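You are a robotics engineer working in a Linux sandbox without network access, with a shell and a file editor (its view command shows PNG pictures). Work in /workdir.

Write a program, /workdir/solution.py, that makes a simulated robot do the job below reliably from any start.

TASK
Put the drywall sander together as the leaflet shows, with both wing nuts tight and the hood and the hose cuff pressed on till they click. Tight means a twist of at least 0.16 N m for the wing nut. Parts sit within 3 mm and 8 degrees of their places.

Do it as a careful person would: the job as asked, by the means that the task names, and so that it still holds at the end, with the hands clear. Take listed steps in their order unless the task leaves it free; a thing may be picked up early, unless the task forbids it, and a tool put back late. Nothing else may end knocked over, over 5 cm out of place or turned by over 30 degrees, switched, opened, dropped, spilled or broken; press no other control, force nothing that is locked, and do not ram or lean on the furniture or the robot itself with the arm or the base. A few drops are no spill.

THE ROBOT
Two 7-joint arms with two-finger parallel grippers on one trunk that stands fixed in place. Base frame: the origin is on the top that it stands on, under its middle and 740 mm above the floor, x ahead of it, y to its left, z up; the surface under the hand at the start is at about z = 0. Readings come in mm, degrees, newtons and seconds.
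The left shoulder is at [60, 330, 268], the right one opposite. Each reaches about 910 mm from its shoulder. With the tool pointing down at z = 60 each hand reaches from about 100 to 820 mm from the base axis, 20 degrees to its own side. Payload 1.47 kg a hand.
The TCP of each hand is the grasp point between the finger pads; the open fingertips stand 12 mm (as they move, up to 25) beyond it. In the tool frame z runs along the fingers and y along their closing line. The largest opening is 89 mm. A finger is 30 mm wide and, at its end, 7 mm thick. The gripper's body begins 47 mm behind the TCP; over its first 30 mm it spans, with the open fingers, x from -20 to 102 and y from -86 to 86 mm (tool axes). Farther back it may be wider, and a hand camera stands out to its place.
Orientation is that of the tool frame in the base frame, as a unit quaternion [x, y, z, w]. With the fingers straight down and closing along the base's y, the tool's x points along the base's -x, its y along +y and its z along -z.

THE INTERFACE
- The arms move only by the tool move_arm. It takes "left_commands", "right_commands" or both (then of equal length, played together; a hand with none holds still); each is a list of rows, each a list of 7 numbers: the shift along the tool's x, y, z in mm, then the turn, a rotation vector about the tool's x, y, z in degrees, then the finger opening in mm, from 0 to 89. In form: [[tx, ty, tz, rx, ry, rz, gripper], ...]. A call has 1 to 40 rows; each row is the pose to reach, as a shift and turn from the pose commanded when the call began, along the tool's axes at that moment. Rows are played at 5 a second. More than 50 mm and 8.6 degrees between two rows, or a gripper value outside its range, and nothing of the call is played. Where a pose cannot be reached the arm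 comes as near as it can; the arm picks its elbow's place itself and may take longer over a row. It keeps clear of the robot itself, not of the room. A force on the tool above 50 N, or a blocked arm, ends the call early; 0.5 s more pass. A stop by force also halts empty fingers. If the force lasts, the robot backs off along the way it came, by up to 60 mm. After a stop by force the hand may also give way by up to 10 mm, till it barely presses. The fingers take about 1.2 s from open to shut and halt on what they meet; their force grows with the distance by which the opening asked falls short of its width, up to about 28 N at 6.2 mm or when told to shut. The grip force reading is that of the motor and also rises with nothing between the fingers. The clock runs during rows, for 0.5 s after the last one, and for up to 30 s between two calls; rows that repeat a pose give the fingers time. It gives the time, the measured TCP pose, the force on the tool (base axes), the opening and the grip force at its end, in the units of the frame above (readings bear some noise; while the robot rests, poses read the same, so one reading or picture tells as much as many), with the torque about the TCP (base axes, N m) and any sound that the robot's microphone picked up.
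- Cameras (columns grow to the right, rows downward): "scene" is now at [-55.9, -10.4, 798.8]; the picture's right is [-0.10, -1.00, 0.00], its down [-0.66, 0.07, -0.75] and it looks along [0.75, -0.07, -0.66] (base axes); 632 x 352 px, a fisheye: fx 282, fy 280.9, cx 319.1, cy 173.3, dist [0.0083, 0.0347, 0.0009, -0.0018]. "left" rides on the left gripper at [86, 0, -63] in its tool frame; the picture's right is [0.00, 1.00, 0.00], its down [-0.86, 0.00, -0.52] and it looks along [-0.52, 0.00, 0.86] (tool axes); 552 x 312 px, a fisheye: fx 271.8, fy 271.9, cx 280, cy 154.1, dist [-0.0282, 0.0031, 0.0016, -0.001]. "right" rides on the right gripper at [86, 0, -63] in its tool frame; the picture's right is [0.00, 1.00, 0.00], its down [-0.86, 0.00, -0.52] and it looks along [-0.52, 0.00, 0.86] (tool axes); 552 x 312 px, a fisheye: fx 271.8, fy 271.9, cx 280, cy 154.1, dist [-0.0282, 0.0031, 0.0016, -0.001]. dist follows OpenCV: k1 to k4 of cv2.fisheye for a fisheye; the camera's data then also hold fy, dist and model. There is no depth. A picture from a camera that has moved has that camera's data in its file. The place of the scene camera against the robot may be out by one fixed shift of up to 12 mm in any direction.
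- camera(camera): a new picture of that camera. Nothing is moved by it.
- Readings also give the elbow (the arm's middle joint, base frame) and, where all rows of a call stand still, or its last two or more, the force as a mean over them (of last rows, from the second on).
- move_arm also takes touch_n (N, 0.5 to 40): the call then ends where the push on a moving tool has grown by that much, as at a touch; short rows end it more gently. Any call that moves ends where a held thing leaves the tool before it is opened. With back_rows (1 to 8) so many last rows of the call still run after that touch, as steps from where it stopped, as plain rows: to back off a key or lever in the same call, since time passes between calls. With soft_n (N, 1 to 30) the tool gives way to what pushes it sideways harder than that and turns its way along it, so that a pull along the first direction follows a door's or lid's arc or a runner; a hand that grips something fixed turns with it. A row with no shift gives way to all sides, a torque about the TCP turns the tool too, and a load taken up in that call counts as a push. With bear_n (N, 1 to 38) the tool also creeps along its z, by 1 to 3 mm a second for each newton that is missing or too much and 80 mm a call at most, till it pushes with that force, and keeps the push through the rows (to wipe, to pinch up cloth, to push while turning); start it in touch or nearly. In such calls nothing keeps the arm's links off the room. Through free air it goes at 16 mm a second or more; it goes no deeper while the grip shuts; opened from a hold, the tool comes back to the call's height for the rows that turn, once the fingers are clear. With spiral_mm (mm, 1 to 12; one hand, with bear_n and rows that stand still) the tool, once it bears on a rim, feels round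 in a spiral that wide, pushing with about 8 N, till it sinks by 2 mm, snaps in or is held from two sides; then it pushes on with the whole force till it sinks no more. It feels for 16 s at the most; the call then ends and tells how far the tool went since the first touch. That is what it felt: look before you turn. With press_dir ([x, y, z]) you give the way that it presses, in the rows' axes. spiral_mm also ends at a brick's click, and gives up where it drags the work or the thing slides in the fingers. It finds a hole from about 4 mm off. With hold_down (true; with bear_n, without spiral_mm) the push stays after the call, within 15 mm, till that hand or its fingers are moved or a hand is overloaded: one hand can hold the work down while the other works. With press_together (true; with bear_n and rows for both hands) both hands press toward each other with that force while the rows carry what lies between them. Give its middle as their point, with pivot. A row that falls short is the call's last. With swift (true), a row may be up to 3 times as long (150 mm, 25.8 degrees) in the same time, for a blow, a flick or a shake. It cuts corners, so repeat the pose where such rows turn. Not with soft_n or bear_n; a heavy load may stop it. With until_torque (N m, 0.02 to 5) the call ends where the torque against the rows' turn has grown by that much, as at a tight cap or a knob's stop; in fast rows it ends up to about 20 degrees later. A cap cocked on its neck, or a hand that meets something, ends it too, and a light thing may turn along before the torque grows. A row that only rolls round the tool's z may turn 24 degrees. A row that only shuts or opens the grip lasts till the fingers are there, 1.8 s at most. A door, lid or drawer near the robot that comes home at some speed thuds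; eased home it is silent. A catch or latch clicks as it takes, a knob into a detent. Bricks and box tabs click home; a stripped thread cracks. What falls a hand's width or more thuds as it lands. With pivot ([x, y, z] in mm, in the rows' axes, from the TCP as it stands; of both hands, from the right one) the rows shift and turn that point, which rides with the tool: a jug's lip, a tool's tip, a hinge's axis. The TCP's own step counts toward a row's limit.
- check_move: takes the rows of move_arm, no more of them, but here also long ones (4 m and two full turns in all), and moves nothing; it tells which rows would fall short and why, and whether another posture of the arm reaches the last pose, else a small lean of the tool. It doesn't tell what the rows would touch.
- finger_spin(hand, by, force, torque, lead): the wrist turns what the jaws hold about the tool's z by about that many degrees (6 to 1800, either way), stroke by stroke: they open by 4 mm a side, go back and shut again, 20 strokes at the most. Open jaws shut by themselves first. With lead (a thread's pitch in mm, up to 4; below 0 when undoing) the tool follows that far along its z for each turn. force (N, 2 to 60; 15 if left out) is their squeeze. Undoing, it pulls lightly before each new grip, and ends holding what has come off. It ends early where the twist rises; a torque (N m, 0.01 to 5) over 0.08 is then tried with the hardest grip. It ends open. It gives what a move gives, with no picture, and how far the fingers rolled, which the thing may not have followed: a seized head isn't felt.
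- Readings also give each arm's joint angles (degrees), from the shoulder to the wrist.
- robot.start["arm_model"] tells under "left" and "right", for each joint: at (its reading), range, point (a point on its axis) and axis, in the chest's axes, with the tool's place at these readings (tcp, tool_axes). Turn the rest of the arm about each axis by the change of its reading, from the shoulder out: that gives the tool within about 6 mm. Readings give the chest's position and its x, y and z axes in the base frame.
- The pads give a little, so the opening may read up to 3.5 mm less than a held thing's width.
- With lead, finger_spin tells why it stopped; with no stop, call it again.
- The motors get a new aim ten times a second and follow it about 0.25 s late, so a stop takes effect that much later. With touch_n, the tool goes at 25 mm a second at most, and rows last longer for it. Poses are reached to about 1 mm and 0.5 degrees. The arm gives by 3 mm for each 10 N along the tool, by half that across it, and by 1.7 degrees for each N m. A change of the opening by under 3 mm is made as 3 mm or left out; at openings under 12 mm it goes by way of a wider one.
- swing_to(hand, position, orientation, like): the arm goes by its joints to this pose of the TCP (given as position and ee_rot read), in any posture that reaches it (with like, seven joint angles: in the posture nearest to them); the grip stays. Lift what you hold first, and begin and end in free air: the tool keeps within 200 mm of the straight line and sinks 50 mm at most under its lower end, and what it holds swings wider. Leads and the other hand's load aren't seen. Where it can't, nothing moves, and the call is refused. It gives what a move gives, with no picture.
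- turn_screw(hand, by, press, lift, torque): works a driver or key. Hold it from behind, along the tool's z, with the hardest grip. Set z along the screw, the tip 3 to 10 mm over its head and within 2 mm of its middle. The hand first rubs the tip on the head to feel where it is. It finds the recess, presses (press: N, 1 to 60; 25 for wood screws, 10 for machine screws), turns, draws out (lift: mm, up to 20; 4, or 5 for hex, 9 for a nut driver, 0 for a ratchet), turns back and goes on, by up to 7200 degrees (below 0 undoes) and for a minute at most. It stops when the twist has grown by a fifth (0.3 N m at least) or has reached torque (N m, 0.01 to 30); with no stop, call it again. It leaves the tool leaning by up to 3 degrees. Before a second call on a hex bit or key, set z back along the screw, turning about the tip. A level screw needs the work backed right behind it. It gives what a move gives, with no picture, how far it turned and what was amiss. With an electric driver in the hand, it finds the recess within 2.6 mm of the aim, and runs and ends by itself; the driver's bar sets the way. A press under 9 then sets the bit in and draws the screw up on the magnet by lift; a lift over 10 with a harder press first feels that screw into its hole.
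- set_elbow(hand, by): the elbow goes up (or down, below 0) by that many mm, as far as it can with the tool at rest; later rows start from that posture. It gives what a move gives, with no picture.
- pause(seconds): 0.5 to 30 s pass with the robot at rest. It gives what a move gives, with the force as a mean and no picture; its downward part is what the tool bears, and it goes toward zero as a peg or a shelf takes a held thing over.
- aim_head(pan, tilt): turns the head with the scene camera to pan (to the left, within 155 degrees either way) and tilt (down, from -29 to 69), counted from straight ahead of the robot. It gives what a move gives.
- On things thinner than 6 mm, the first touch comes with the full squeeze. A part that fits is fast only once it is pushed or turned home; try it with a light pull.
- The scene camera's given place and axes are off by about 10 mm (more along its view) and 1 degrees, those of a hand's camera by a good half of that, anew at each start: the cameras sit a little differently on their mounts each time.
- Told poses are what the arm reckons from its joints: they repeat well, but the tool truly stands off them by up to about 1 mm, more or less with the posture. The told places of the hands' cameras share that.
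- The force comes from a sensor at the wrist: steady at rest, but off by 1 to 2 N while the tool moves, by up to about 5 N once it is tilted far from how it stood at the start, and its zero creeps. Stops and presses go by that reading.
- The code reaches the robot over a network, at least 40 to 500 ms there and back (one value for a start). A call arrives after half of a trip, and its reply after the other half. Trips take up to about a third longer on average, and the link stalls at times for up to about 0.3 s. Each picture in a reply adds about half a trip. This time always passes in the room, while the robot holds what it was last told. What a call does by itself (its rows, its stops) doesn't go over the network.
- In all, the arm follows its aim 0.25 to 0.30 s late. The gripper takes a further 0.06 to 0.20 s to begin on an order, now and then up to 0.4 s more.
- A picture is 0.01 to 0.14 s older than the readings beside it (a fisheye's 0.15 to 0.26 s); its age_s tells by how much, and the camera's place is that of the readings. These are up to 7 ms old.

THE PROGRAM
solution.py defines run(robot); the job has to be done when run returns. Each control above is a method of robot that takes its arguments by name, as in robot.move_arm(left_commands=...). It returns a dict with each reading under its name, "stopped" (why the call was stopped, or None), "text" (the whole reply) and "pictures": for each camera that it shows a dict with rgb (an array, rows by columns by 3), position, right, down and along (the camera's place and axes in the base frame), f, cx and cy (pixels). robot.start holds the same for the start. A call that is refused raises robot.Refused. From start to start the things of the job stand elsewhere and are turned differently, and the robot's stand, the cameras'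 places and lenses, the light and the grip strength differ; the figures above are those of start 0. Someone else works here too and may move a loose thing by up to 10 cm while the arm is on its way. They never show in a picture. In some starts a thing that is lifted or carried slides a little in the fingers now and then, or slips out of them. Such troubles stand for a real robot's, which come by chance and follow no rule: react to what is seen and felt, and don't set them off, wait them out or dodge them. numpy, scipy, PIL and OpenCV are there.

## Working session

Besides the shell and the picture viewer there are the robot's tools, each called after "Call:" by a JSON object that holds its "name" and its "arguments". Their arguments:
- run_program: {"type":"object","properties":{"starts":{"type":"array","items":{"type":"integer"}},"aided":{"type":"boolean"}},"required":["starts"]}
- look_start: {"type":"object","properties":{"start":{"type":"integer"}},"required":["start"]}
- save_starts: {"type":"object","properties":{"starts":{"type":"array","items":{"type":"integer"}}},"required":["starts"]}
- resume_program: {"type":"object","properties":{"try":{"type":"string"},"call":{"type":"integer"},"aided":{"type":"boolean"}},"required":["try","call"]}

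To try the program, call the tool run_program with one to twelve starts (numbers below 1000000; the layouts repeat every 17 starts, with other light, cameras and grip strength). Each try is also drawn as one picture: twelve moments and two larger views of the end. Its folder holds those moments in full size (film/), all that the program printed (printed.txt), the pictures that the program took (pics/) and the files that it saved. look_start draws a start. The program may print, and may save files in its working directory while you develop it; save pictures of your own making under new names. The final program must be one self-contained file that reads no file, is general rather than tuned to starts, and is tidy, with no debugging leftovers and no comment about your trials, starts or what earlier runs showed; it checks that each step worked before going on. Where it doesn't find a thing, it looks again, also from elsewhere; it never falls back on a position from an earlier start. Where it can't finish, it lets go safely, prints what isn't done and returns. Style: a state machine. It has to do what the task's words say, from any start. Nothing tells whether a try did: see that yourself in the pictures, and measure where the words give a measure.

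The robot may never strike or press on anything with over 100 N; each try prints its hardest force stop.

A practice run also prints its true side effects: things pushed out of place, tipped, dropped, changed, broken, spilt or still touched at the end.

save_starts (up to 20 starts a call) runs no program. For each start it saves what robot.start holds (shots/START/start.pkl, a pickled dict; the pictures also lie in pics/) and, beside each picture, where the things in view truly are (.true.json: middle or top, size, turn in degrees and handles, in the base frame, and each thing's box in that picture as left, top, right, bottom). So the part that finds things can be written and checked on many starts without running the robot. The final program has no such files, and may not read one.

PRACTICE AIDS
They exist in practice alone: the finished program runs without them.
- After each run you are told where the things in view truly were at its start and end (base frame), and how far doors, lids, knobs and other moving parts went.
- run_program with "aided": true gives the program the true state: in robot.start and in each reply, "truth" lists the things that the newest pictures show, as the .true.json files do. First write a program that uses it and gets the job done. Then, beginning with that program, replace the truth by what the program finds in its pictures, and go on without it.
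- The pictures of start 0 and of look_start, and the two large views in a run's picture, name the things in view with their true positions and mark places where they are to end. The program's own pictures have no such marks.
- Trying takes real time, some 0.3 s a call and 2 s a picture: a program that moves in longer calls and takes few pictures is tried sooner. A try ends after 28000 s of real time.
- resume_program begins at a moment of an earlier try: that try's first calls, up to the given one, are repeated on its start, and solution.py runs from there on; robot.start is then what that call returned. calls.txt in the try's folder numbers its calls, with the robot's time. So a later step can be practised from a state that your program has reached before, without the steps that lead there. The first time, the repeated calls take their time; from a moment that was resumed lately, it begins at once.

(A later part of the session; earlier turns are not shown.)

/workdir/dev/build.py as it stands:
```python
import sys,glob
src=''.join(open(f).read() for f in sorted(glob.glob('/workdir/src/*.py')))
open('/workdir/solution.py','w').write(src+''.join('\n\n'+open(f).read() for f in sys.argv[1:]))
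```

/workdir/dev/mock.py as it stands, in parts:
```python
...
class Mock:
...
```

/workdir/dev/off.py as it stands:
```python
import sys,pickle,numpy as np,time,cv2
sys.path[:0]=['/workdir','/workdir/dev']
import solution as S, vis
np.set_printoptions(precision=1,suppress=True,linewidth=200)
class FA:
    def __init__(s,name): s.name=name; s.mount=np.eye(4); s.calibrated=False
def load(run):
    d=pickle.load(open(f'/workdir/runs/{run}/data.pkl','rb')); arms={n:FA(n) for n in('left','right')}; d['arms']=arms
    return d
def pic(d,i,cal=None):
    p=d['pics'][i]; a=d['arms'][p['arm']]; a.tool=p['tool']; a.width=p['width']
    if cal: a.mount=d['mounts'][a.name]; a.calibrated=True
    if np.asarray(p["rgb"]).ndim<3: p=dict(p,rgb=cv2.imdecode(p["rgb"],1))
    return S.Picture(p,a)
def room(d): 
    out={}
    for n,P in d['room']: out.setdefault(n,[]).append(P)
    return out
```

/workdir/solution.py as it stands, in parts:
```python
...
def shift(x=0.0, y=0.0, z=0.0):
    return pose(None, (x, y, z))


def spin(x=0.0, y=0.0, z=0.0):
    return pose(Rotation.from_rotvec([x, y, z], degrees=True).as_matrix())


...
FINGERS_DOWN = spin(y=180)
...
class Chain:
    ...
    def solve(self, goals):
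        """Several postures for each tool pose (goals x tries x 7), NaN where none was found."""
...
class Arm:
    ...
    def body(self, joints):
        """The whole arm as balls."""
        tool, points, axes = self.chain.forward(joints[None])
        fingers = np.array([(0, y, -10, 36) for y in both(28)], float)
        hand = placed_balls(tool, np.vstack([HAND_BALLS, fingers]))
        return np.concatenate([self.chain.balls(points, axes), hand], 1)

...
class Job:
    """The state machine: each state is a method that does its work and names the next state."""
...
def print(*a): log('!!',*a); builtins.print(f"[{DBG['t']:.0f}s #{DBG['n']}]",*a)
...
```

Call:
{"name": "run_program", "arguments": {"starts": [1,4,5,6,8,11,13,16], "aided": true}}

```text
start 1: the program ran to its end; ended at 1453 s after 809 calls; force stops 0; side effects: none; picture: runs/045_start1/film.png
truly, at the start (base frame, mm): sander plate middle [276.0, 95.0, 17.0], turned -132.0 degrees; clamp bar middle [351.0, -158.0, 11.0], turned -89.0 degrees; dust grid middle [254.0, 382.0, 17.0], turned -85.0 degrees; clamp bar middle [353.0, -228.0, 11.0], turned -89.0 degrees; suction ring middle [402.0, -292.0, 15.0], turned 82.0 degrees; wing nut middle [147.0, -211.0, 8.0], turned -49.0 degrees; sander hood middle [358.0, 391.0, 46.0], turned -85.0 degrees; wing nut middle [206.0, -276.0, 13.0], turned -85.0 degrees; hose cuff middle [277.0, -320.0, 26.0], turned 20.0 degrees; sander hood board middle [313.0, 387.0, 6.0], turned -85.0 degrees; sander leaflet middle [569.0, 93.0, 133.0], turned -87.0 degrees; sander parts board middle [308.0, -229.0, 6.0], turned -89.0 degrees
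truly, at the end (base frame, mm): sander plate middle [274.0, 95.0, 17.0], turned -131.0 degrees; clamp bar middle [196.0, 4.0, 19.0], turned -131.0 degrees; clamp bar middle [352.0, 186.0, 19.0], turned -131.0 degrees; suction ring middle [314.0, 141.0, 51.0], turned 94.0 degrees; wing nut middle [196.0, 4.0, 34.0], turned 144.0 degrees; sander hood middle [274.0, 95.0, 54.0], turned 49.0 degrees; wing nut middle [353.0, 186.0, 34.0], turned 159.0 degrees; hose cuff middle [314.0, 141.0, 92.0], turned 95.0 degrees; orange crew t-shirt middle [142.0, 793.0, 44.0], its own corners (two of the hem, then the upper outer ends) [[48.0, 785.0, 3.0], [153.0, 812.0, 2.0], [62.0, 664.0, 12.0], [73.0, 852.0, 1.0]], the middle of its top edge [252.0, 761.0, 4.0], 12% lying open
[872s #477] pick: the fingers met something on their way to the dust grid
[906s #495] pick: the fingers met something on their way to the dust grid
[947s #517] pick: the fingers met something on their way to the dust grid
[980s #534] pick: the fingers met something on their way to the dust grid
[1448s #807] the sander is assembled
[1452s #809] cpu 226 swings 36 bar:2 bar:9 nut:2 T0.31/6.0 nut:1 T0.33/6.0 grid:2 hood:1 snap ring:1 cuff:1 snap

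start 4: the program ran to its end; ended at 1447 s after 826 calls; force stops 0; side effects: none; picture: runs/045_start4/film.png
truly, at the start (base frame, mm): sander plate middle [253.0, 145.0, 17.0], turned -160.0 degrees; clamp bar middle [315.0, -75.0, 11.0], turned -85.0 degrees; dust grid middle [259.0, 465.0, 17.0], turned -87.0 degrees; clamp bar middle [389.0, -80.0, 11.0], turned -180.0 degrees; suction ring middle [325.0, -197.0, 15.0], turned -132.0 degrees; wing nut middle [156.0, -150.0, 8.0], turned -52.0 degrees; sander hood middle [363.0, 471.0, 46.0], turned -87.0 degrees; wing nut middle [228.0, -94.0, 13.0], turned 27.0 degrees; hose cuff middle [257.0, -183.0, 26.0], turned 42.0 degrees; sander leaflet middle [571.0, 105.0, 133.0], turned -92.0 degrees; sander parts board middle [310.0, -135.0, 6.0], turned -90.0 degrees; sander hood board middle [319.0, 468.0, 6.0], turned -87.0 degrees; finishing trowel middle [820.0, -200.0, 174.0], turned -90.0 degrees
truly, at the end (base frame, mm): sander plate middle [251.0, 147.0, 17.0], turned -160.0 degrees; clamp bar middle [364.0, 188.0, 19.0], turned -160.0 degrees; clamp bar middle [137.0, 106.0, 19.0], turned 20.0 degrees; suction ring middle [194.0, 127.0, 51.0], turned -163.0 degrees; wing nut middle [138.0, 106.0, 34.0], turned -91.0 degrees; sander hood middle [251.0, 147.0, 54.0], turned -160.0 degrees; wing nut middle [364.0, 188.0, 34.0], turned -170.0 degrees; hose cuff middle [194.0, 126.0, 92.0], turned -69.0 degrees; orange crew t-shirt middle [142.0, 893.0, 44.0], its own corners (two of the hem, then the upper outer ends) [[48.0, 885.0, 3.0], [153.0, 912.0, 2.0], [62.0, 764.0, 12.0], [74.0, 952.0, 1.0]], the middle of its top edge [252.0, 861.0, 4.0], 12% lying open; sander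 hood board middle [319.0, 468.0, 6.0], turned -87.0 degrees
[370s #221] restage: the wing nut slipped out of the fingers
[1220s #686] pick: the hood has been moved
[1442s #824] the sander is assembled
[1447s #826] cpu 129 swings 22 bar:1 bar:14 thud nut:1 T0.32/6.0 nut:8 T0.39/6.0 grid:4 hood:4 snap ring:1 cuff:1 snap

start 5: the program ran to its end; ended at 1268 s after 639 calls; force stops 0; side effects: none; picture: runs/045_start5/film.png
truly, at the start (base frame, mm): sander plate middle [385.0, 167.0, 17.0], turned -58.0 degrees; clamp bar middle [408.0, -74.0, 11.0], turned -90.0 degrees; dust grid middle [309.0, 524.0, 17.0], turned -58.0 degrees; clamp bar middle [415.0, -191.0, 11.0], turned -83.0 degrees; suction ring middle [271.0, -242.0, 15.0], turned -7.0 degrees; wing nut middle [220.0, -142.0, 8.0], turned 45.0 degrees; sander hood middle [411.0, 511.0, 46.0], turned -85.0 degrees; wing nut middle [211.0, -211.0, 8.0], turned -112.0 degrees; hose cuff middle [354.0, -238.0, 26.0], turned 89.0 degrees; sander leaflet middle [618.0, 161.0, 133.0], turned -92.0 degrees; sander hood board middle [367.0, 507.0, 6.0], turned -85.0 degrees; sander parts board middle [363.0, -145.0, 6.0], turned -90.0 degrees; finishing trowel middle [870.0, -200.0, 174.0], turned -90.0 degrees
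truly, at the end (base frame, mm): sander plate middle [388.0, 168.0, 17.0], turned -58.0 degrees; clamp bar middle [324.0, 269.0, 19.0], turned -58.0 degrees; clamp bar middle [453.0, 66.0, 19.0], turned -58.0 degrees; suction ring middle [420.0, 118.0, 51.0], turned -46.0 degrees; wing nut middle [324.0, 270.0, 34.0], turned 173.0 degrees; sander hood middle [388.0, 168.0, 54.0], turned -57.0 degrees; wing nut middle [453.0, 67.0, 34.0], turned 152.0 degrees; hose cuff middle [420.0, 118.0, 92.0], turned -147.0 degrees; orange crew t-shirt middle [192.0, 893.0, 44.0], its own corners (two of the hem, then the upper outer ends) [[98.0, 885.0, 3.0], [202.0, 912.0, 2.0], [111.0, 764.0, 12.0], [123.0, 952.0, 1.0]], the middle of its top edge [302.0, 861.0, 4.0], 12% lying open; sander hood board middle [367.0, 507.0, 6.0], turned -85.0 degrees
[1262s #636] the sander is assembled
[1268s #638] cpu 225 swings 17 bar:1 bar:1 nut:1 T0.30/6.0 nut:1 T0.31/6.0 grid:1 hood:1 snap ring:1 cuff:1 snap

start 6: the program ran to its end; ended at 1599 s after 948 calls; force stops 0; side effects: none; picture: runs/045_start6/film.png
truly, at the start (base frame, mm): sander plate middle [255.0, -156.0, 17.0], turned 126.0 degrees; clamp bar middle [344.0, -405.0, 11.0], turned -92.0 degrees; dust grid middle [254.0, 179.0, 17.0], turned -96.0 degrees; clamp bar middle [359.0, -478.0, 11.0], turned -97.0 degrees; suction ring middle [360.0, -554.0, 15.0], turned -97.0 degrees; wing nut middle [186.0, -438.0, 7.0], turned 87.0 degrees; sander hood middle [358.0, 167.0, 46.0], turned -96.0 degrees; wing nut middle [239.0, -432.0, 14.0], turned 168.0 degrees; hose cuff middle [276.0, -546.0, 26.0], turned -68.0 degrees; sander leaflet middle [566.0, 7.0, 133.0], turned -91.0 degrees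; sander hood board middle [313.0, 172.0, 6.0], turned -96.0 degrees
truly, at the end (base frame, mm): sander plate middle [250.0, -154.0, 17.0], turned 128.0 degrees; clamp bar middle [176.0, -58.0, 19.0], turned -52.0 degrees; clamp bar middle [323.0, -249.0, 19.0], turned -52.0 degrees; suction ring middle [287.0, -201.0, 51.0], turned -7.0 degrees; wing nut middle [324.0, -249.0, 34.0], turned -120.0 degrees; sander hood middle [250.0, -154.0, 54.0], turned -52.0 degrees; wing nut middle [177.0, -59.0, 34.0], turned -118.0 degrees; hose cuff middle [287.0, -201.0, 92.0], turned 115.0 degrees; orange crew t-shirt middle [142.0, 593.0, 44.0], its own corners (two of the hem, then the upper outer ends) [[48.0, 585.0, 3.0], [152.0, 612.0, 2.0], [61.0, 464.0, 12.0], [73.0, 652.0, 1.0]], the middle of its top edge [252.0, 561.0, 4.0], 12% lying open; sander parts board middle [314.0, -473.0, 6.0], turned -97.0 degrees
[140s #104]    STOP stopped in row 10 (right hand): the held thing left the tool; the commanded pose is now the measured one
[140s #104] fit: the right arm did not arrive: stopped in row 10 (right hand): the held thing left the tool; the commanded pose is now the measured one
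[244s #175]    STOP stopped in row 3 (right hand): the held thing left the tool; the commanded pose is now the measured one
[244s #175] pick: the clamp bar slipped out of the fingers
[536s #338]    STOP stopped in row 1 (right hand): the held thing left the tool; the commanded pose is now the measured one
[536s #338] restage: the right arm did not arrive: stopped in row 1 (right hand): the held thing left the tool; the commanded pose is now the measured one
[666s #423] pick: the wing nut has been moved
[1494s #876] pick: the fingers did not close rightly on the hose cuff
[1595s #944] the sander is assembled
[1599s #946] cpu 167 swings 56 bar:2 bar:3 nut:3 T0.31/6.0 nut:2 T0.31/6.0 grid:1 hood:5 snap ring:3 cuff:1 snap

start 8: the simulator could not run this start; take another

start 11: the program ran to its end; ended at 1287 s after 682 calls; force stops 0; side effects: none; picture: runs/045_start11/film.png
truly, at the start (base frame, mm): sander plate middle [261.0, 135.0, 17.0], turned -108.0 degrees; clamp bar middle [235.0, -103.0, 11.0], turned 88.0 degrees; dust grid middle [201.0, 468.0, 17.0], turned -92.0 degrees; clamp bar middle [276.0, -193.0, 11.0], turned 107.0 degrees; suction ring middle [284.0, -258.0, 15.0], turned 98.0 degrees; wing nut middle [150.0, -132.0, 13.0], turned 30.0 degrees; sander hood middle [306.0, 465.0, 46.0], turned -92.0 degrees; wing nut middle [199.0, -195.0, 13.0], turned 120.0 degrees; hose cuff middle [152.0, -260.0, 25.0], turned -163.0 degrees; sander leaflet middle [508.0, 193.0, 133.0], turned -90.0 degrees; sander hood board middle [261.0, 466.0, 6.0], turned -92.0 degrees; finishing trowel middle [770.0, -200.0, 174.0], turned -90.0 degrees; sander parts board middle [243.0, -164.0, 6.0], turned -86.0 degrees
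truly, at the end (base frame, mm): sander plate middle [260.0, 137.0, 17.0], turned -107.0 degrees; clamp bar middle [296.0, 253.0, 19.0], turned -107.0 degrees; clamp bar middle [225.0, 22.0, 19.0], turned 73.0 degrees; suction ring middle [278.0, 195.0, 51.0], turned -75.0 degrees; wing nut middle [296.0, 252.0, 34.0], turned -134.0 degrees; sander hood middle [260.0, 137.0, 54.0], turned 73.0 degrees; wing nut middle [225.0, 22.0, 34.0], turned 120.0 degrees; hose cuff middle [278.0, 194.0, 92.0], turned -151.0 degrees; orange crew t-shirt middle [92.0, 893.0, 44.0], its own corners (two of the hem, then the upper outer ends) [[-2.0, 885.0, 3.0], [103.0, 912.0, 2.0], [12.0, 764.0, 12.0], [24.0, 952.0, 1.0]], the middle of its top edge [202.0, 861.0, 4.0], 12% lying open; sander hood board middle [261.0, 466.0, 6.0], turned -92.0 degrees
[1283s #680] the sander is assembled
[1287s #682] cpu 113 swings 24 bar:1 bar:1 nut:1 T0.39/6.0 nut:1 T0.32/6.0 grid:4 hood:1 snap ring:1 cuff:1 snap

start 13: the simulator could not run this start; take another

start 16: the program ran to its end; ended at 980 s after 518 calls; force stops 0; side effects: none; picture: runs/045_start16/film.png
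truly, at the start (base frame, mm): sander plate middle [221.0, 121.0, 17.0], turned 68.0 degrees; clamp bar middle [300.0, -120.0, 11.0], turned -88.0 degrees; dust grid middle [208.0, 438.0, 17.0], turned -85.0 degrees; clamp bar middle [302.0, -190.0, 11.0], turned -88.0 degrees; suction ring middle [335.0, -261.0, 15.0], turned 129.0 degrees; wing nut middle [132.0, -266.0, 9.0], turned 131.0 degrees; sander hood middle [312.0, 447.0, 46.0], turned -85.0 degrees; wing nut middle [158.0, -143.0, 13.0], turned 6.0 degrees; hose cuff middle [210.0, -268.0, 36.0], turned -88.0 degrees; sander leaflet middle [505.0, 78.0, 133.0], turned -87.0 degrees; sander hood board middle [267.0, 443.0, 6.0], turned -85.0 degrees; sander parts board middle [257.0, -191.0, 6.0], turned -88.0 degrees; finishing trowel middle [770.0, -250.0, 174.0], turned -90.0 degrees
truly, at the end (base frame, mm): sander plate middle [221.0, 121.0, 17.0], turned 68.0 degrees; clamp bar middle [177.0, 9.0, 19.0], turned 68.0 degrees; clamp bar middle [265.0, 232.0, 19.0], turned -111.0 degrees; suction ring middle [371.0, -260.0, 15.0], turned 128.0 degrees; wing nut middle [133.0, -267.0, 7.0], turned 107.0 degrees; sander hood middle [312.0, 447.0, 46.0], turned -85.0 degrees; wing nut middle [197.0, -154.0, 13.0], turned -65.0 degrees; hose cuff middle [320.0, -165.0, 36.0], turned -90.0 degrees; orange crew t-shirt middle [92.0, 843.0, 44.0], its own corners (two of the hem, then the upper outer ends) [[-2.0, 835.0, 3.0], [103.0, 862.0, 2.0], [12.0, 714.0, 12.0], [23.0, 902.0, 1.0]], the middle of its top edge [202.0, 811.0, 4.0], 12% lying open; sander hood board middle [267.0, 443.0, 6.0], turned -85.0 degrees
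[322s #169]    STOP stopped in row 3 (left hand): the held thing left the tool; the commanded pose is now the measured one
[322s #169] pick: the wing nut slipped out of the fingers
[494s #255]    STOP stopped in row 3 (left hand): the held thing left the tool; the commanded pose is now the measured one
[494s #255] pick: the wing nut slipped out of the fingers
[540s #273] pick: no clear way for the right arm
[579s #294] measure: the right arm reaches none of the poses asked
[845s #441] make_room: no clear way for the left arm
[889s #468] make_room: no clear way for the left arm
[928s #486] pick: no clear way for the left arm
[970s #514] pick: no clear way for the left arm
[970s #514] not done: wing nut, wing nut, dust grid, hood, suction ring, hose cuff
[980s #517] cpu 278 swings 34 bar:1 bar:1 slid-rim
```

```bash
cd /workdir; awk '/measured.*wing nut/{f=1} f' runs/045_start16/log.txt | grep -v "blocked: .*no posture" | cut -c1-190 | head -130
```

```text
[244s c31 #152] measured r wing nut [ 159.  -143.1   13.5] yaw 167.9 tilt 95 err [ 1.  -0.1  0.5] true yaw 6.0 tilt 90 match 0.84
[244s c63 #152] plan l places 3 w 21/28 lean 5 tool [-19.2  -3.4  10.4] [ 224.9 -173.3   13.5] tilt 90 room 0.8 32s
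[297s c66 #161] measured l wing nut [ 159.2 -142.6   13.5] yaw -174.0 tilt 90 err [1.2 0.4 0.5] true yaw 6.0 tilt 90 match 0.84
[297s c75 #161] plan l places 3 w 21/37 lean 18 tool [-22.3   0.   10.5] [ 242.8 -162.9   13.5] tilt 90 room 2.5 9s
[297s c75 #161] PICK
[309s c75 #162]     grip 37 -> 37.4 z 113.4 113.2 F [-0.1  0.1  0.1]
[314s c75 #165]   confirm 0.84 [-1.  -0.6 -0. ]
[319s c75 #166]     feel [ 165.6 -142.3   33.9] touch goal [ 165.8 -141.9   28. ] F [-0.2  0.2 -0.2]
[321s c75 #168]     grip 11 -> 20.9 z 34.8 34.7 F [-0.1  0.3 -0.6]
[322s c75 #169] !!    STOP stopped in row 3 (left hand): the held thing left the tool; the commanded pose is now the measured one
[322s c75 #169]   take width 10.4
[322s c75 #169] !! pick: the wing nut slipped out of the fingers
[322s c75 #169] RECOVER
[336s c76 #181] SEEK [ 165.2 -142.2  160.3] ['wing nut [ 155.3 -144.2   13.6] yaw 177.3 tilt 93 err [ 1.3 -0.2  0.6] true yaw 6.0 tilt 90']
[336s c77 #181] plan none wing nut 0s
[357s c78 #187] measured r wing nut [ 131.2 -266.4    9.4] yaw -48.0 tilt 79 err [-0.8 -0.4  0.4] true yaw 131.0 tilt 80 match 0.72
[357s c79 #187] plan none wing nut 1s
[357s c79 #187] MAKE_ROOM
[377s c79 #193]        [ 362.1 -188.1   30.5] [-0.4  0.1  2.8] None
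[378s c79 #194]     feel [ 362.4 -187.4   31.4] touch goal [ 361.6 -187.5   27.8] F [0.  0.2 0.1]
[382s c79 #196]        [ 402.7 -186.5   32.8] [-1.2  0.1  0.7] None
[384s c79 #198]   slid rim [40.   1.2  0. ]
[435s c89 #237] surveyed; missing [] boards 2
[435s c100 #237] plan l places 3 w 21/37 lean 0 tool [-19.6   2.2  10.5] [ 275.  -175.1   13.6] tilt 90 room 2.5 11s
[471s c101 #247] measured l wing nut [ 192.2 -142.6   13.5] yaw -174.0 tilt 90 err [1.2 0.4 0.5] true yaw 6.0 tilt 90 match 0.89
[471s c112 #247] plan l places 3 w 21/37 lean 0 tool [-19.6   3.1  10.5] [ 265.1 -156.5   13.5] tilt 90 room 2.5 10s
[471s c112 #247] PICK
[484s c112 #248]     grip 37 -> 37.1 z 114.2 114.1 F [-0.4 -0.1  0.3]
[485s c112 #251]   confirm 0.68 [ 0.9 -0.  -0. ]
[490s c112 #252]     feel [ 201.1 -142.1   30.8] touch goal [ 200.8 -141.7   24.5] F [-0.3  0.   0.9]
[492s c112 #254]     grip 11 -> 20.5 z 31.7 31.8 F [-0.5  0.1  0.5]
[494s c112 #255] !!    STOP stopped in row 3 (left hand): the held thing left the tool; the commanded pose is now the measured one
[494s c112 #255]   take width 11.2
[494s c112 #255] !! pick: the wing nut slipped out of the fingers
[494s c112 #255] RECOVER
[502s c113 #263] SEEK [ 201.4 -141.5  160. ] ['wing nut [30.4 81.5  7.6] yaw 135.8 tilt 91 err [-166.6  235.5   -5.4] true yaw -65.0 tilt 122']
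[502s c123 #263] plan r places 3 w 31/47 lean 36 tool [-20.4  -4.1  19.6] [ 260.1 -162.1   13.5] tilt 85 room 0.8 10s
[527s c124 #271] measured r wing nut [ 132.6 -267.5    7.4] yaw -75.6 tilt 91 err [-0.4 -0.5  0.4] true yaw 107.0 tilt 90 match 0.83
[527s c134 #271] plan r places 3 w 31/47 lean 36 tool [-21.7  -3.4  18. ] [ 260.1 -161.9   13.6] tilt 91 room 0.8 10s
[527s c134 #271] PICK
[540s c134 #272]     grip 47 -> 47.5 z 77.6 77.6 F [0.  0.2 0.4]
[540s c134 #273]    check: (row 21: the arm would meet the robot's body; short by 3.0 mm and 5.0 degrees; another posture of the arm reaches the last pose)
[540s c135 #273]    blocked: no clear way for the right arm [-10.8 -45.7  73.5 160.4  28.6  66.5 123.6] [ 139.1 -261.9   74. ] [-32.   16.6   0. ] -117
[540s c135 #273] !! pick: no clear way for the right arm
[540s c135 #273] RECOVER
[542s c139 #274] plan none wing nut 4s
[552s c139 #279]    blocked: no clear way for the left arm [ -29.7  -12.3  -31.8  115.    -6.6   75.5 -113.4] [88.9 87.6 94.4] [-1.7 16.2  0. ] 6
[555s c140 #280]    blocked: no clear way for the right arm [-25.6 -12.4 -35.5 114.8  -7.5  75.6 126.2] [87.2 96.8 94.4] [-4.2 15.8  0. ] 15
[555s c140 #280]    blocked: no clear way for the right arm [-25.6 -12.4 -35.5 114.8  -7.5  75.6 126.2] [ 78.5 115.3  94.4] [-9.4 13.4  0. ] 35
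[555s c140 #280]    blocked: no clear way for the right arm [-25.6 -12.4 -35.5 114.8  -7.5  75.6 126.2] [105.7  75.   80.3] [ 2.4 28.2 -0. ] -5
[555s c141 #281]    check: (row 34: the arm would meet the robot's body; short by 3.0 mm and 24.0 degrees; another posture of the arm reaches the last pose)
[579s c143 #294] SEEK [30.4 81.5  7.6] ['wing nut [ 61.4 -62.1   7.6] yaw -138.5 tilt 90 err [-135.6   91.9   -5.4] true yaw -65.0 tilt 122']
[579s c143 #294]    blocked: no clear way for the right arm [  70.8    4.7   -1.7  112.    24.8   83.2 -133.7] [118.2 -46.6  94.4] [-4.3 15.8  0. ] 15
[579s c143 #294]    blocked: no clear way for the right arm [  70.8    4.7   -1.7  112.    24.8   83.2 -133.7] [120.  -67.   94.4] [ 1.4 16.3 -0. ] -5
[579s c143 #294]    blocked: no clear way for the right arm [  70.8    4.7   -1.7  112.    24.8   83.2 -133.7] [114.8 -86.7  94.4] [ 6.9 14.8 -0. ] -25
[579s c144 #294] !! measure: the right arm reaches none of the poses asked
[579s c144 #294] RECOVER
[617s c153 #330] surveyed; missing ['wing nut'] boards 2
[617s c156 #330] plan none wing nut 3s
[637s c157 #335] measured r wing nut [ 132.8 -267.6    7.5] yaw -83.0 tilt 93 err [-0.2 -0.6  0.5] true yaw 107.0 tilt 90 match 0.96
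[637s c160 #335] plan none wing nut 4s
[637s c160 #335] MAKE_ROOM
[637s c165 #335] plan none wing nut 4s
[637s c170 #335] plan l places 3 w 36/52 lean 0 tool [-1.7  1.  57.8] [ 270.9 -190.9    6. ] tilt 0 room 2.5 5s
[637s c176 #335] plan l places 3 w 36/52 lean 0 tool [-1.7  1.  57.8] [ 270.9 -190.9    6. ] tilt 0 room 2.5 5s
[669s c176 #342]    check: (row 14: the arm would meet the other arm; short by 9.0 mm and 1.0 degrees; no clear posture reaches the last pose from here; it does with the tool tu
[669s c176 #343]    check: (row 13: the arm would meet the other arm; short by 9.0 mm and 1.0 degrees; no clear posture reaches the last pose from here; it does with the tool tu
[669s c176 #344]    check: (row 13: the arm would meet the other arm; short by 18.0 mm and 2.0 degrees; no clear posture reaches the last pose from here; it does with the tool t
[669s c176 #345]    check: (row 20: the arm would meet the other arm; short by 15.0 mm and 4.0 degrees; no clear posture reaches the last pose from here; it does with the tool t
[676s c176 #349]    check: (row 4: the arm would meet the other arm; short by 15.0 mm and 4.0 degrees; no clear posture reaches the last pose from here; it does with the tool tu
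[676s c176 #350]    check: (row 3: the arm would meet the other arm; short by 9.0 mm and 3.0 degrees; no clear posture reaches the last pose from here; it does with the tool tur
[676s c177 #351]    check: (row 4: the arm would meet the other arm; short by 15.0 mm and 4.0 degrees; no clear posture reaches the last pose from here; it does with the tool tu
[676s c177 #352]    check: (row 6: the arm would meet the other arm; short by 15.0 mm and 4.0 degrees; no clear posture reaches the last pose from here; it does with the tool tu
[676s c177 #353]    check: (row 5: the arm would meet the other arm; short by 9.0 mm and 3.0 degrees; no clear posture reaches the last pose from here; it does with the tool tur
[676s c177 #354]    check: (row 7: the arm would meet the other arm; short by 9.0 mm and 3.0 degrees; no clear posture reaches the last pose from here; it does with the tool tur
[676s c177 #355]    check: (row 28: the arm would meet the other arm; short by 12.0 mm and 4.0 degrees; no clear posture reaches the last pose from here; it does with the tool t
[676s c178 #356]    check: (row 14: the arm would meet the other arm; short by 11.0 mm and 4.0 degrees; no clear posture reaches the last pose from here; it does with the tool t
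[676s c178 #357]    check: (row 16: the arm would meet the other arm; short by 18.0 mm and 6.0 degrees; no clear posture reaches the last pose from here; it does with the tool t
[676s c178 #358]    check: (row 11: the arm would meet the other arm; short by 10.0 mm and 5.0 degrees; no clear posture reaches the last pose from here; it does with the tool t
[676s c178 #358]    blocked: no clear way for the left arm [ 39.3  30.9  36.   92.6 -19.8  63.2  18.6] [ 219.6 -216.4  153.9] [-15.4  -8.2   0. ] 118
[688s c179 #364] measured l hose cuff [ 246.7 -265.5   36.1] yaw -0.4 tilt 0 err [0.7 0.5 0.1] true yaw -89.0 tilt 0 match 0.78
[688s c184 #364] plan l places 3 w 36/52 lean 0 tool [-1.9 -0.5 57.8] [ 271.  -190.8    6.1] tilt 0 room 2.5 5s
[688s c184 #364] PICK
[695s c184 #365]     grip 52 -> 51.5 z 164.4 164.5 F [-0.1  0.2  0. ]
[700s c184 #368]   confirm 0.80 [ 0.2 -0.3 -0.1]
[704s c184 #369]     feel [ 244.2 -266.    64.2] - goal [ 244.7 -266.    63.8] F [-0.2 -0.1  0. ]
[706s c184 #370]     grip 26 -> 33.8 z 64.2 64.7 F [-0.5 -0.1  2.2]
[708s c184 #371]   take width 33.5
[708s c184 #371] RESTAGE
[712s c184 #374]     lower [ 268.4 -191.4   75.8] touch exp z 64.7 F 4 w 33.5
[716s c188 #377] plan none wing nut 4s
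[746s c190 #392] measured r wing nut [ 132.5 -267.4    7.5] yaw -87.7 tilt 94 err [-0.5 -0.4  0.5] true yaw 107.0 tilt 90 match 0.88
[746s c194 #392] plan none wing nut 4s
[746s c194 #392] MAKE_ROOM
[746s c198 #392] plan none wing nut 4s
[746s c204 #392] plan r places 3 w 36/52 lean 12 tool [ 0.4  0.2 57.9] [ 320.2 -164.4    6. ] tilt 0 room 2.5 5s
[746s c209 #392] plan r places 3 w 36/52 lean 12 tool [ 0.4  0.2 57.9] [ 320.2 -164.4    6. ] tilt 0 room 2.5 5s
[777s c210 #399] measured r hose cuff [ 270.3 -191.    36.1] yaw -0.4 tilt 0 err [ 0.3 -1.   0.1] true yaw -90.0 tilt 0 match 0.83
[777s c215 #399] plan r places 3 w 36/52 lean 12 tool [ 0.5  0.3 57.9] [ 320.2 -164.4    6.1] tilt 0 room 2.5 5s
[777s c215 #399] PICK
[785s c215 #400]     grip 52 -> 52.6 z 164.7 164.6 F [-0.2 -0.4  0.8]
[790s c215 #403]   confirm 0.77 [ 0.2  0.2 -0.1]
[794s c215 #404]     feel [ 270.2 -191.1   63.8] - goal [ 270.7 -190.8   64. ] F [-0.3 -0.4  0.8]
[796s c215 #405]     grip 26 -> 34.9 z 63.8 63.9 F [-0.2 -0.4  1.1]
[798s c215 #406]   take width 34.9
[798s c215 #406] RESTAGE
[803s c215 #409]     lower [ 320.2 -164.9   63.9] touch exp z 63.9 F 4 w 34.9
[808s c219 #412] plan none wing nut 4s
[822s c220 #422] measured r wing nut [ 132.6 -267.6    7.5] yaw -72.7 tilt 90 err [-0.4 -0.6  0.5] true yaw 107.0 tilt 90 match 0.85
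[822s c224 #422] plan none wing nut 4s
[822s c224 #422] MAKE_ROOM
[835s c225 #426]    check: (row 29: the arm would meet the robot's body; short by 27.0 mm and 0.0 degrees; another posture of the arm reaches the last pose)
[839s c225 #430]    check: (row 21: the arm would meet the robot's body; short by 27.0 mm and 0.0 degrees; another posture of the arm reaches the last pose)
[839s c225 #431]    check: (row 20: the arm would meet the robot's body; short by 27.0 mm and 0.0 degrees; another posture of the arm reaches the last pose)
[839s c225 #432]    check: (row 30: the arm would meet the robot's body; short by 27.0 mm and 0.0 degrees; another posture of the arm reaches the last pose)
[842s c225 #436]    check: (row 30: the arm would meet the robot's body; short by 27.0 mm and 0.0 degrees; another posture of the arm reaches the last pose)
[842s c225 #437]    check: (row 20: the arm would meet the robot's body; short by 25.0 mm and 0.0 degrees; another posture of the arm reaches the last pose)
[845s c226 #441]    check: (row 20: the arm would meet the robot's body; short by 30.0 mm and 0.0 degrees; another posture of the arm reaches the last pose)
[845s c226 #441]    blocked: no clear way for the left arm [ 20.3 -51.3 -21.5 149.7  -6.4  92.9 115.9] [ 158.1 -289.1   72.7] [-27.5  47.6   0. ] -150
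[845s c226 #441] !! make_room: no clear way for the left arm
[845s c226 #441] RECOVER
[845s c229 #441] plan none wing nut 3s
[867s c230 #450] measured r wing nut [ 132.6 -267.2    7.4] yaw -75.6 tilt 91 err [-0.4 -0.2  0.4] true yaw 107.0 tilt 90 match 0.82
[867s c234 #450] plan none wing nut 3s
[867s c234 #450] MAKE_ROOM
[876s c235 #453]    check: (row 29: the arm would meet the robot's body; short by 28.0 mm and 0.0 degrees; another posture of the arm reaches the last pose)
[876s c235 #454]    check: (row 36: the arm would meet the robot's body; short by 28.0 mm and 0.0 degrees; another posture of the arm reaches the last pose)
[882s c235 #458]    check: (row 26: the arm would meet the robot's body; short by 27.0 mm and 0.0 degrees; another posture of the arm reaches the last pose)
[882s c235 #459]    check: (row 20: the arm would meet the robot's body; short by 27.0 mm and 0.0 degrees; another posture of the arm reaches the last pose)
[889s c235 #463]    check: (row 2: the arm would meet the robot's body; short by 25.0 mm and 0.0 degrees; another posture of the arm reaches the last pose)
```

```bash
cd /workdir; export OMP_NUM_THREADS=1; python3 dev/build.py; sed -n '/^class Mosaic/,$p' src/25_vision.py; cat > dev/t12.py <<'E'
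from pl import *
from solution import *
j=S.Job(mock.Mock(S,16)); L,R=j.cell.arms
d=load('045_start16'); p=min(d['plans'],key=lambda p:abs(p['n']-364)); print(p['n'],p['joints'])
G=shift(219.6,-216.4,153.9)@spin(-15.4,-8.2,0)@spin(z=118)@FINGERS_DOWN
J=L.chain.solve(G[None])[0]
B=R.body(p['joints'][1])[0]
for q in J[~np.isnan(J[:,0])]:
    A=L.body(q)[0]; D=np.linalg.norm(A[:,None,:3]-B[:,:3],axis=-1)-A[:,None,3]-B[:,3]; u,k=np.unravel_index(D.argmin(),D.shape); print(q,k,u,D.min(),A[u],B[k])
E
python3 dev/t12.py
```

```text
class Mosaic(Chart):
    """The table from straight above, pieced together from pictures."""

    def __init__(self, pictures):
        eyes = np.array([picture.eye[:2] for picture in pictures])
        super().__init__((*(eyes.min(0) + eyes.max(0)) / 2, 10), np.ptp(eyes, axis=0) / 2 + 260, 0.6)
        self.pictures, self.maps = pictures, [self.pixels(picture) for picture in pictures]
        sights = (picture.eye - self.grid() for picture in pictures)
        self.weights = [((sight[..., 2] / np.linalg.norm(sight, axis=-1)) ** 12).astype(np.float32) for sight in sights]

    def blend(self, mask, hidden):
        total, weight = 0, 2e-3
        for picture, pixels, steep in zip(self.pictures, self.maps, self.weights):
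            share = steep * sample(picture.open_view(hidden), pixels)
            total, weight = total + share * sample(picture.masks[mask], pixels), weight + share
        return total / weight

    def blobs(self, shape, hidden):
        """Middles and half lengths of the patches that have a shape's colour and about its size."""
        patches = (self.blend("steel" if shape in (NUT, PLATE) else shape.mask, hidden) > 0.45).astype(np.uint8)
        for thing in hidden:
            patches[cv2.dilate(self.shadow(thing.shape.solids, thing.place), np.ones((5, 5))) > 0] = 0
        _, _, stats, centres = cv2.connectedComponentsWithStats(patches)
        share = stats[:, cv2.CC_STAT_AREA] / self.scale ** 2 / (4 * shape.half[0] * shape.half[1])
        return [(self.points(centres[i]), stats[i, 2:4].max() / self.scale / 2)
                for i in np.argsort(np.abs(np.log(share))) if i and 0.2 < share[i] < 6]

    def find(self, shape, room, hidden):
        """Sightings of a shape among what is not yet accounted for, the likeliest first."""
        found = []
        for near, size in self.blobs(shape, hidden)[:5]:
            looks = best_looks(self.pictures, near, shape.radius, hidden)
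            ground = 0 if shape is PLATE else room.ground(near)
            found.append(locate(shape, near, 15 + np.clip(size - shape.half.min(), 0, 90), ground, looks))
            if found[-1].match > 0.7:
                break
        return sorted((sighting for sighting in found if sighting.match > 0.25), key=lambda s: -s.match)

    def overlay(self, image, stencil, yaws):
        """Lays weighted points (x, y, weight) over an image where they sum highest: the pose and that sum."""
        points = stencil * (1, 1, 0)
        small = Chart((0, 0, 0), (np.linalg.norm(points, axis=1).max() + 2,) * 2, self.scale)
        image = cv2.GaussianBlur(image, (0, 0), 1.2)
        padded = cv2.copyMakeBorder(image, *[small.reach[0]] * 4, cv2.BORDER_CONSTANT)
        tried = []
        for yaw in yaws:
            template = np.zeros(small.shape, np.float32)
            cells = small.cells(apply(spin(z=yaw), points)).round().astype(int)
            np.add.at(template, (cells[:, 1], cells[:, 0]), stencil[:, 2])
            _, score, _, cell = cv2.minMaxLoc(cv2.matchTemplate(padded, template, cv2.TM_CCORR))
            tried.append((score, shift(*self.points(cell)[:2]) @ spin(z=yaw)))
        return climb(lambda place: sample(image, self.cells(apply(place, points))[None])[0] @ stencil[:, 2],
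                     max(tried, key=lambda item: item[0])[1])

    def find_leaflet(self, hidden):
        """The leaflet by its foot: paper behind a straight edge, bare table before it and beside it."""
        def patch(xs, ys, weight):
            return [(x, y, weight / len(xs) / len(ys)) for x in xs for y in ys]

        along, beyond = range(-204, 205, 6), [side * y for side in both(1) for y in (218, 224, 236, 250)]
        stencil = (patch((3, 7), along, 0.5) + patch((15, 30, 50, 80), along, 0.5)
                   + patch((-3, -7, -15), along, -0.8) + patch((-4, 4, 12), beyond, -0.4))
        foot, score = self.overlay(self.blend("paper", hidden), np.array(stencil), range(-30, 31, 3))
        return foot @ spin(y=LEAFLET_LEAN) if score > 0.5 else None

    def find_board(self, hidden):
        """A board by the reddish line of its rim."""
        stencil = np.vstack([rim_line(inset, 60) + weight / 240 * UP for inset, weight in ((3, 1), (-9, -0.5), (15, -0.5))])
        place, score = self.overlay(self.blend("rim", hidden), stencil, range(0, 180, 3))
        if score < 0.15:
            return None
        return refine_board(place, [picture for picture, _ in best_looks(self.pictures, place[:3, 3], 150, (), 4)])


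def find_holes(picture, plate):
    """Pixels of the plate's ten dark holes, as (hole index, pixel) pairs."""
    chart = Chart(apply(plate, (0, 0, PLATE_TOP)), (90, 42), 3.0, heading(plate[:3, 0]))
    pixels = chart.pixels(picture)
    light, view = sample(picture.light, pixels), sample(picture.open_view(), pixels)
    radius = np.hypot(*np.mgrid[-24:25, -24:25]) / chart.scale
    disc, rim = radius < 4, (radius > 6) & (radius < 7.5)
    darkness = cv2.filter2D(light, -1, rim / rim.sum() - disc / disc.sum()) * (cv2.erode(view, np.ones((41, 41))) > 0.99)
    expected = chart.cells(apply(plate, PLATE_HOLES)).round().astype(int)
    loose = cv2.dilate(darkness, np.ones((13, 13)))
    x, y = (np.arange(-36, 37),) * 2
    total = sum(loose[np.ix_(v + y, u + x)] for u, v in expected)
    offset = np.array(cv2.minMaxLoc(cv2.GaussianBlur(total, (0, 0), 3))[3]) - 36
    holes = []
    for index, (u, v) in enumerate(expected + offset):
        _, best, _, cell = cv2.minMaxLoc(darkness[v - 14:v + 15, u - 14:u + 15])
        u, v = np.array(cell) + (u - 14, v - 14)
        patch = np.exp(light[v - 24:v + 25, u - 24:u + 25])
        if best > 0.3 and patch.shape == disc.shape:
            inside, outside = np.median(patch[disc]), np.median(patch[rim])
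            weight = ramp(patch, 0.7 * outside + 0.3 * inside, 0.3 * outside + 0.7 * inside) * (radius < 7)
            if abs(weight.sum() / chart.scale ** 2 / (np.pi * 25) - 1) < 0.25 and weight[rim].mean() < 0.1:
                moments = cv2.moments(weight)
                centre = np.array([moments["m10"], moments["m01"]]) / moments["m00"] + (u - 24, v - 24)
                holes.append((index, picture.project(chart.points(centre))))
    return holes


def fit_holes(pictures, plate, calibrate=False):
    """The plate's pose from its holes, and with `calibrate` the camera's place on the hand too."""
    seen = [(picture, holes) for picture in pictures for holes in [find_holes(picture, plate)] if len(holes) >= 5]
    fewest = 3 if calibrate else 1
    if len(seen) < fewest:
        return None

    def unpack(x):
        mount = shift(*x[3:6]) @ spin(*x[6:9]) if calibrate else None
        return shift(*x[:2]) @ plate @ spin(z=x[2]), mount

    def misfit(x):
        place, mount = unpack(x)
        errors = [picture.project(apply(place, PLATE_HOLES[[i for i, _ in holes]]), mount) - [p for _, p in holes]
                  for picture, holes in seen]
        return np.r_[np.concatenate(errors).ravel(), x[3:6] / 12, x[6:9] / 1.0]

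    while True:
        fit = least_squares(misfit, np.zeros(9 if calibrate else 3), loss="soft_l1", f_scale=0.7)
        errors = [np.sqrt(np.mean(part ** 2))
                  for part in np.split(fit.fun, np.cumsum([2 * len(holes) for _, holes in seen]))[:-1]]
        if max(errors) < 1.5:
            return unpack(fit.x)
        del seen[np.argmax(errors)]
        if len(seen) < fewest:
            return None
364 [array([ 36. ,  38.8,  47.3,  86.1, -28.9,  66.8, -34.2]), array([-43.6, -10.6, -19.4, 115. ,  -3.6,  75.1, 123.1])]
[ 74.9  13.4  -0.5 118.9  -7.1  30.8  18.1] 0 18 16.690519776018462 [ 178.4 -207.1  241.7   28. ] [ 120.4 -270.4  253.7   42. ]
[112.1  17.1 -38.9 118.7  12.5  31.3   4.3] 0 18 16.690519776018505 [ 178.4 -207.1  241.7   28. ] [ 120.4 -270.4  253.7   42. ]
[ 37.7  17.1  38.3 118.  -25.7  33.6  30.9] 0 18 16.69051977601889 [ 178.4 -207.1  241.7   28. ] [ 120.4 -270.4  253.7   42. ]
[127.8  23.4 -56.1 117.8  27.1  34.   -5.7] 0 18 16.690519776018988 [ 178.4 -207.1  241.7   28. ] [ 120.4 -270.4  253.7   42. ]
[ 21.1  24.   57.2 116.7 -39.5  38.2  40. ] 0 18 16.690519776018505 [ 178.4 -207.1  241.7   28. ] [ 120.4 -270.4  253.7   42. ]
[ 76.2  13.4  -1.7 118.9  -6.6  30.8  17.7] 0 18 16.690519776018178 [ 178.4 -207.1  241.7   28. ] [ 120.4 -270.4  253.7   42. ]
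[ 73.7  13.4   0.8 118.9  -7.7  30.8  18.5] 0 18 16.690519776019045 [ 178.4 -207.1  241.7   28. ] [ 120.4 -270.4  253.7   42. ]
[ 103.    46.9  -52.3   76.2 -138.8  -57.2  166.3] 0 18 16.690519776018334 [ 178.4 -207.1  241.7   28. ] [ 120.4 -270.4  253.7   42. ]
[  58.7   41.    31.3   75.1  148.4  -54.7 -146. ] 2 11 -2.1167290227984097 [ 141.2 -221.2  402.4   50. ] [  65.3 -300.8  354.5   72. ]
```

```bash
cd /workdir; sed -n '/measured.*dust grid/,/FIT/p' runs/045_start1/log.txt | grep -v "blocked: .*no posture" | cut -c1-170 | head -60
```

```text
[855s c74 #471] measured l dust grid [253.3 383.7  16.7] yaw 94.9 tilt 0 err [-0.7  1.7 -0.3] true yaw -85.0 tilt 0 match 0.98
[855s c78 #471] plan l places 3 w 8/24 lean 18 tool [13.   0.  37.8] [ 359.  -225.9    6. ] tilt 0 room 2.5 4s
[855s c78 #471] PICK
[861s c78 #472]     grip 24 -> 23.9 z 156.7 156.7 F [0.6 0.5 0.5]
[869s c78 #476]   confirm 1.00 [-0.2 -0.8  0.1]
[872s c78 #477]     feel [252.4 396.6  52.4] touch goal [252.1 396.7  44. ] F [0.2 0.4 1.2]
[872s c78 #477]   take width 23.9
[872s c78 #477] !! pick: the fingers met something on their way to the dust grid
[872s c78 #477] RECOVER
[874s c83 #478] plan l places 3 w 8/24 lean 18 tool [13.   0.  37.8] [ 359.  -225.9    6. ] tilt 0 room 2.5 5s
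[884s c83 #485] measured l dust grid [253.6 383.3  16.5] yaw 95.0 tilt 0 err [-0.4  1.3 -0.5] true yaw -85.0 tilt 0 match 1.0
[884s c88 #485] plan l places 3 w 8/24 lean 18 tool [13.   0.  37.9] [ 359.  -225.9    6. ] tilt 0 room 2.5 5s
[884s c88 #485] PICK
[891s c88 #486]     grip 24 -> 23.9 z 157.1 157.0 F [0.6 0.5 0. ]
[903s c88 #494]   confirm 0.99 [-0.2 -1.9  0.1]
[906s c88 #495]     feel [252.1 396.1  52.4] touch goal [252.5 396.3  43.9] F [-0.2  0.7  1.9]
[906s c88 #495]   take width 23.9
[906s c88 #495] !! pick: the fingers met something on their way to the dust grid
[906s c88 #495] RECOVER
[907s c95 #496] plan l places 3 w 8/24 lean 18 tool [ 4.2  0.  37.4] [ 232.6 -153.3    6. ] tilt 0 room 2.5 7s
[924s c96 #507] measured l dust grid [253.5 383.2  16.6] yaw 94.9 tilt 0 err [-0.5  1.2 -0.4] true yaw -85.0 tilt 0 match 0.91
[924s c101 #507] plan l places 3 w 8/24 lean 24 tool [-14.9   0.   37.9] [ 232.6 -153.3    6. ] tilt 0 room 2.5 6s
[924s c101 #507] PICK
[933s c101 #508]     grip 24 -> 24.4 z 156.4 156.3 F [0.4 0.8 0.1]
[945s c102 #516]   confirm 1.00 [-0.2 -0.6  0. ]
[947s c102 #517]     feel [253.8 368.2  54.2] touch goal [254.7 368.4  44. ] F [0.5 1.1 0.5]
[947s c102 #517]   take width 24.4
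[947s c102 #517] !! pick: the fingers met something on their way to the dust grid
[947s c102 #517] RECOVER
[949s c108 #518] plan l places 3 w 8/24 lean 24 tool [ 0.1  0.  37.9] [ 359.  -225.9    6. ] tilt 0 room 2.5 6s
[965s c108 #529] measured l dust grid [253.3 383.2  16.8] yaw 95.0 tilt 0 err [-0.7  1.2 -0.2] true yaw -85.0 tilt 0 match 0.99
[965s c115 #529] plan l places 3 w 8/24 lean 24 tool [ 0.2  0.  37.9] [ 359.  -225.9    6. ] tilt 0 room 2.5 7s
[965s c115 #529] PICK
[974s c115 #530]     grip 24 -> 24.4 z 157.1 156.9 F [0.3 1.  0.4]
[977s c115 #533]   confirm 1.00 [-0.2 -0.8  0.1]
[980s c115 #534]     feel [253.  383.2  53.8] touch goal [253.3 383.3  44.3] F [-0.1  0.5  0.8]
[980s c115 #534]   take width 24.4
[980s c115 #534] !! pick: the fingers met something on their way to the dust grid
[980s c115 #534] RECOVER
[1018s c123 #570] surveyed; missing [] boards 2
[1018s c132 #570] plan l places 3 w 8/19 lean 31 tool [16.1  0.  41.5] [ 283.3 -177.     6. ] tilt 0 room 2.5 9s
[1050s c133 #585] measured l dust grid [253.1 383.4  16.7] yaw 94.9 tilt 0 err [-0.9  1.4 -0.3] true yaw -85.0 tilt 0 match 0.97
[1050s c183 #585] plan none dust grid 51s
[1050s c183 #585] MAKE_ROOM
[1050s c189 #585] plan l places 3 w 8/24 lean 18 tool [19.2  0.  37.4] [338.4 389.6   6. ] tilt 0 room 2.5 6s
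[1050s c192 #585] plan l places 3 w 28/44 lean 0 tool [-35.    0.   82.3] [388.3 393.7   6.3] tilt 0 room 2.5 3s
[1050s c195 #585] plan l places 3 w 28/44 lean 0 tool [-35.    0.   82.3] [388.3 393.7   6.3] tilt 0 room 2.5 3s
[1094s c196 #596] measured l hood [324.  366.5  46.3] yaw -85.2 tilt 0 err [-1.   1.5  0.3] true yaw -85.0 tilt 0 match 0.91
[1094s c199 #596] plan l places 3 w 28/44 lean 0 tool [-33.    0.   82.3] [388.3 393.6   6.3] tilt 0 room 2.5 3s
[1094s c199 #596] PICK
[1100s c199 #597]     grip 44 -> 44.1 z 226.0 226.0 F [0.5 1.1 0.1]
[1108s c199 #601]   confirm 1.00 [ 0.  -0.3 -0.1]
[1112s c199 #602]     feel [321.1 399.3  88.7] - goal [321.1 399.4  88.6] F [0.5 0.7 0. ]
[1114s c199 #603]     grip 18 -> 27.9 z 88.7 88.8 F [0.8 0.8 0.4]
[1115s c199 #604]   take width 27.9
[1115s c199 #604] RESTAGE
[1121s c200 #607]     lower [422.  393.8  94.8] touch exp z 88.8 F 4 w 27.9
[1125s c204 #610] plan l places 3 w 8/24 lean 18 tool [19.2  0.  37.4] [ 283.3 -177.     6. ] tilt 0 room 2.5 5s
[1137s c205 #617] measured l dust grid [253.3 383.6  16.7] yaw 95.0 tilt 0 err [-0.7  1.6 -0.3] true yaw -85.0 tilt 0 match 0.98
[1137s c209 #617] plan l places 3 w 8/24 lean 18 tool [19.2  0.  37.4] [ 283.3 -177.     6. ] tilt 0 room 2.5 4s
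```

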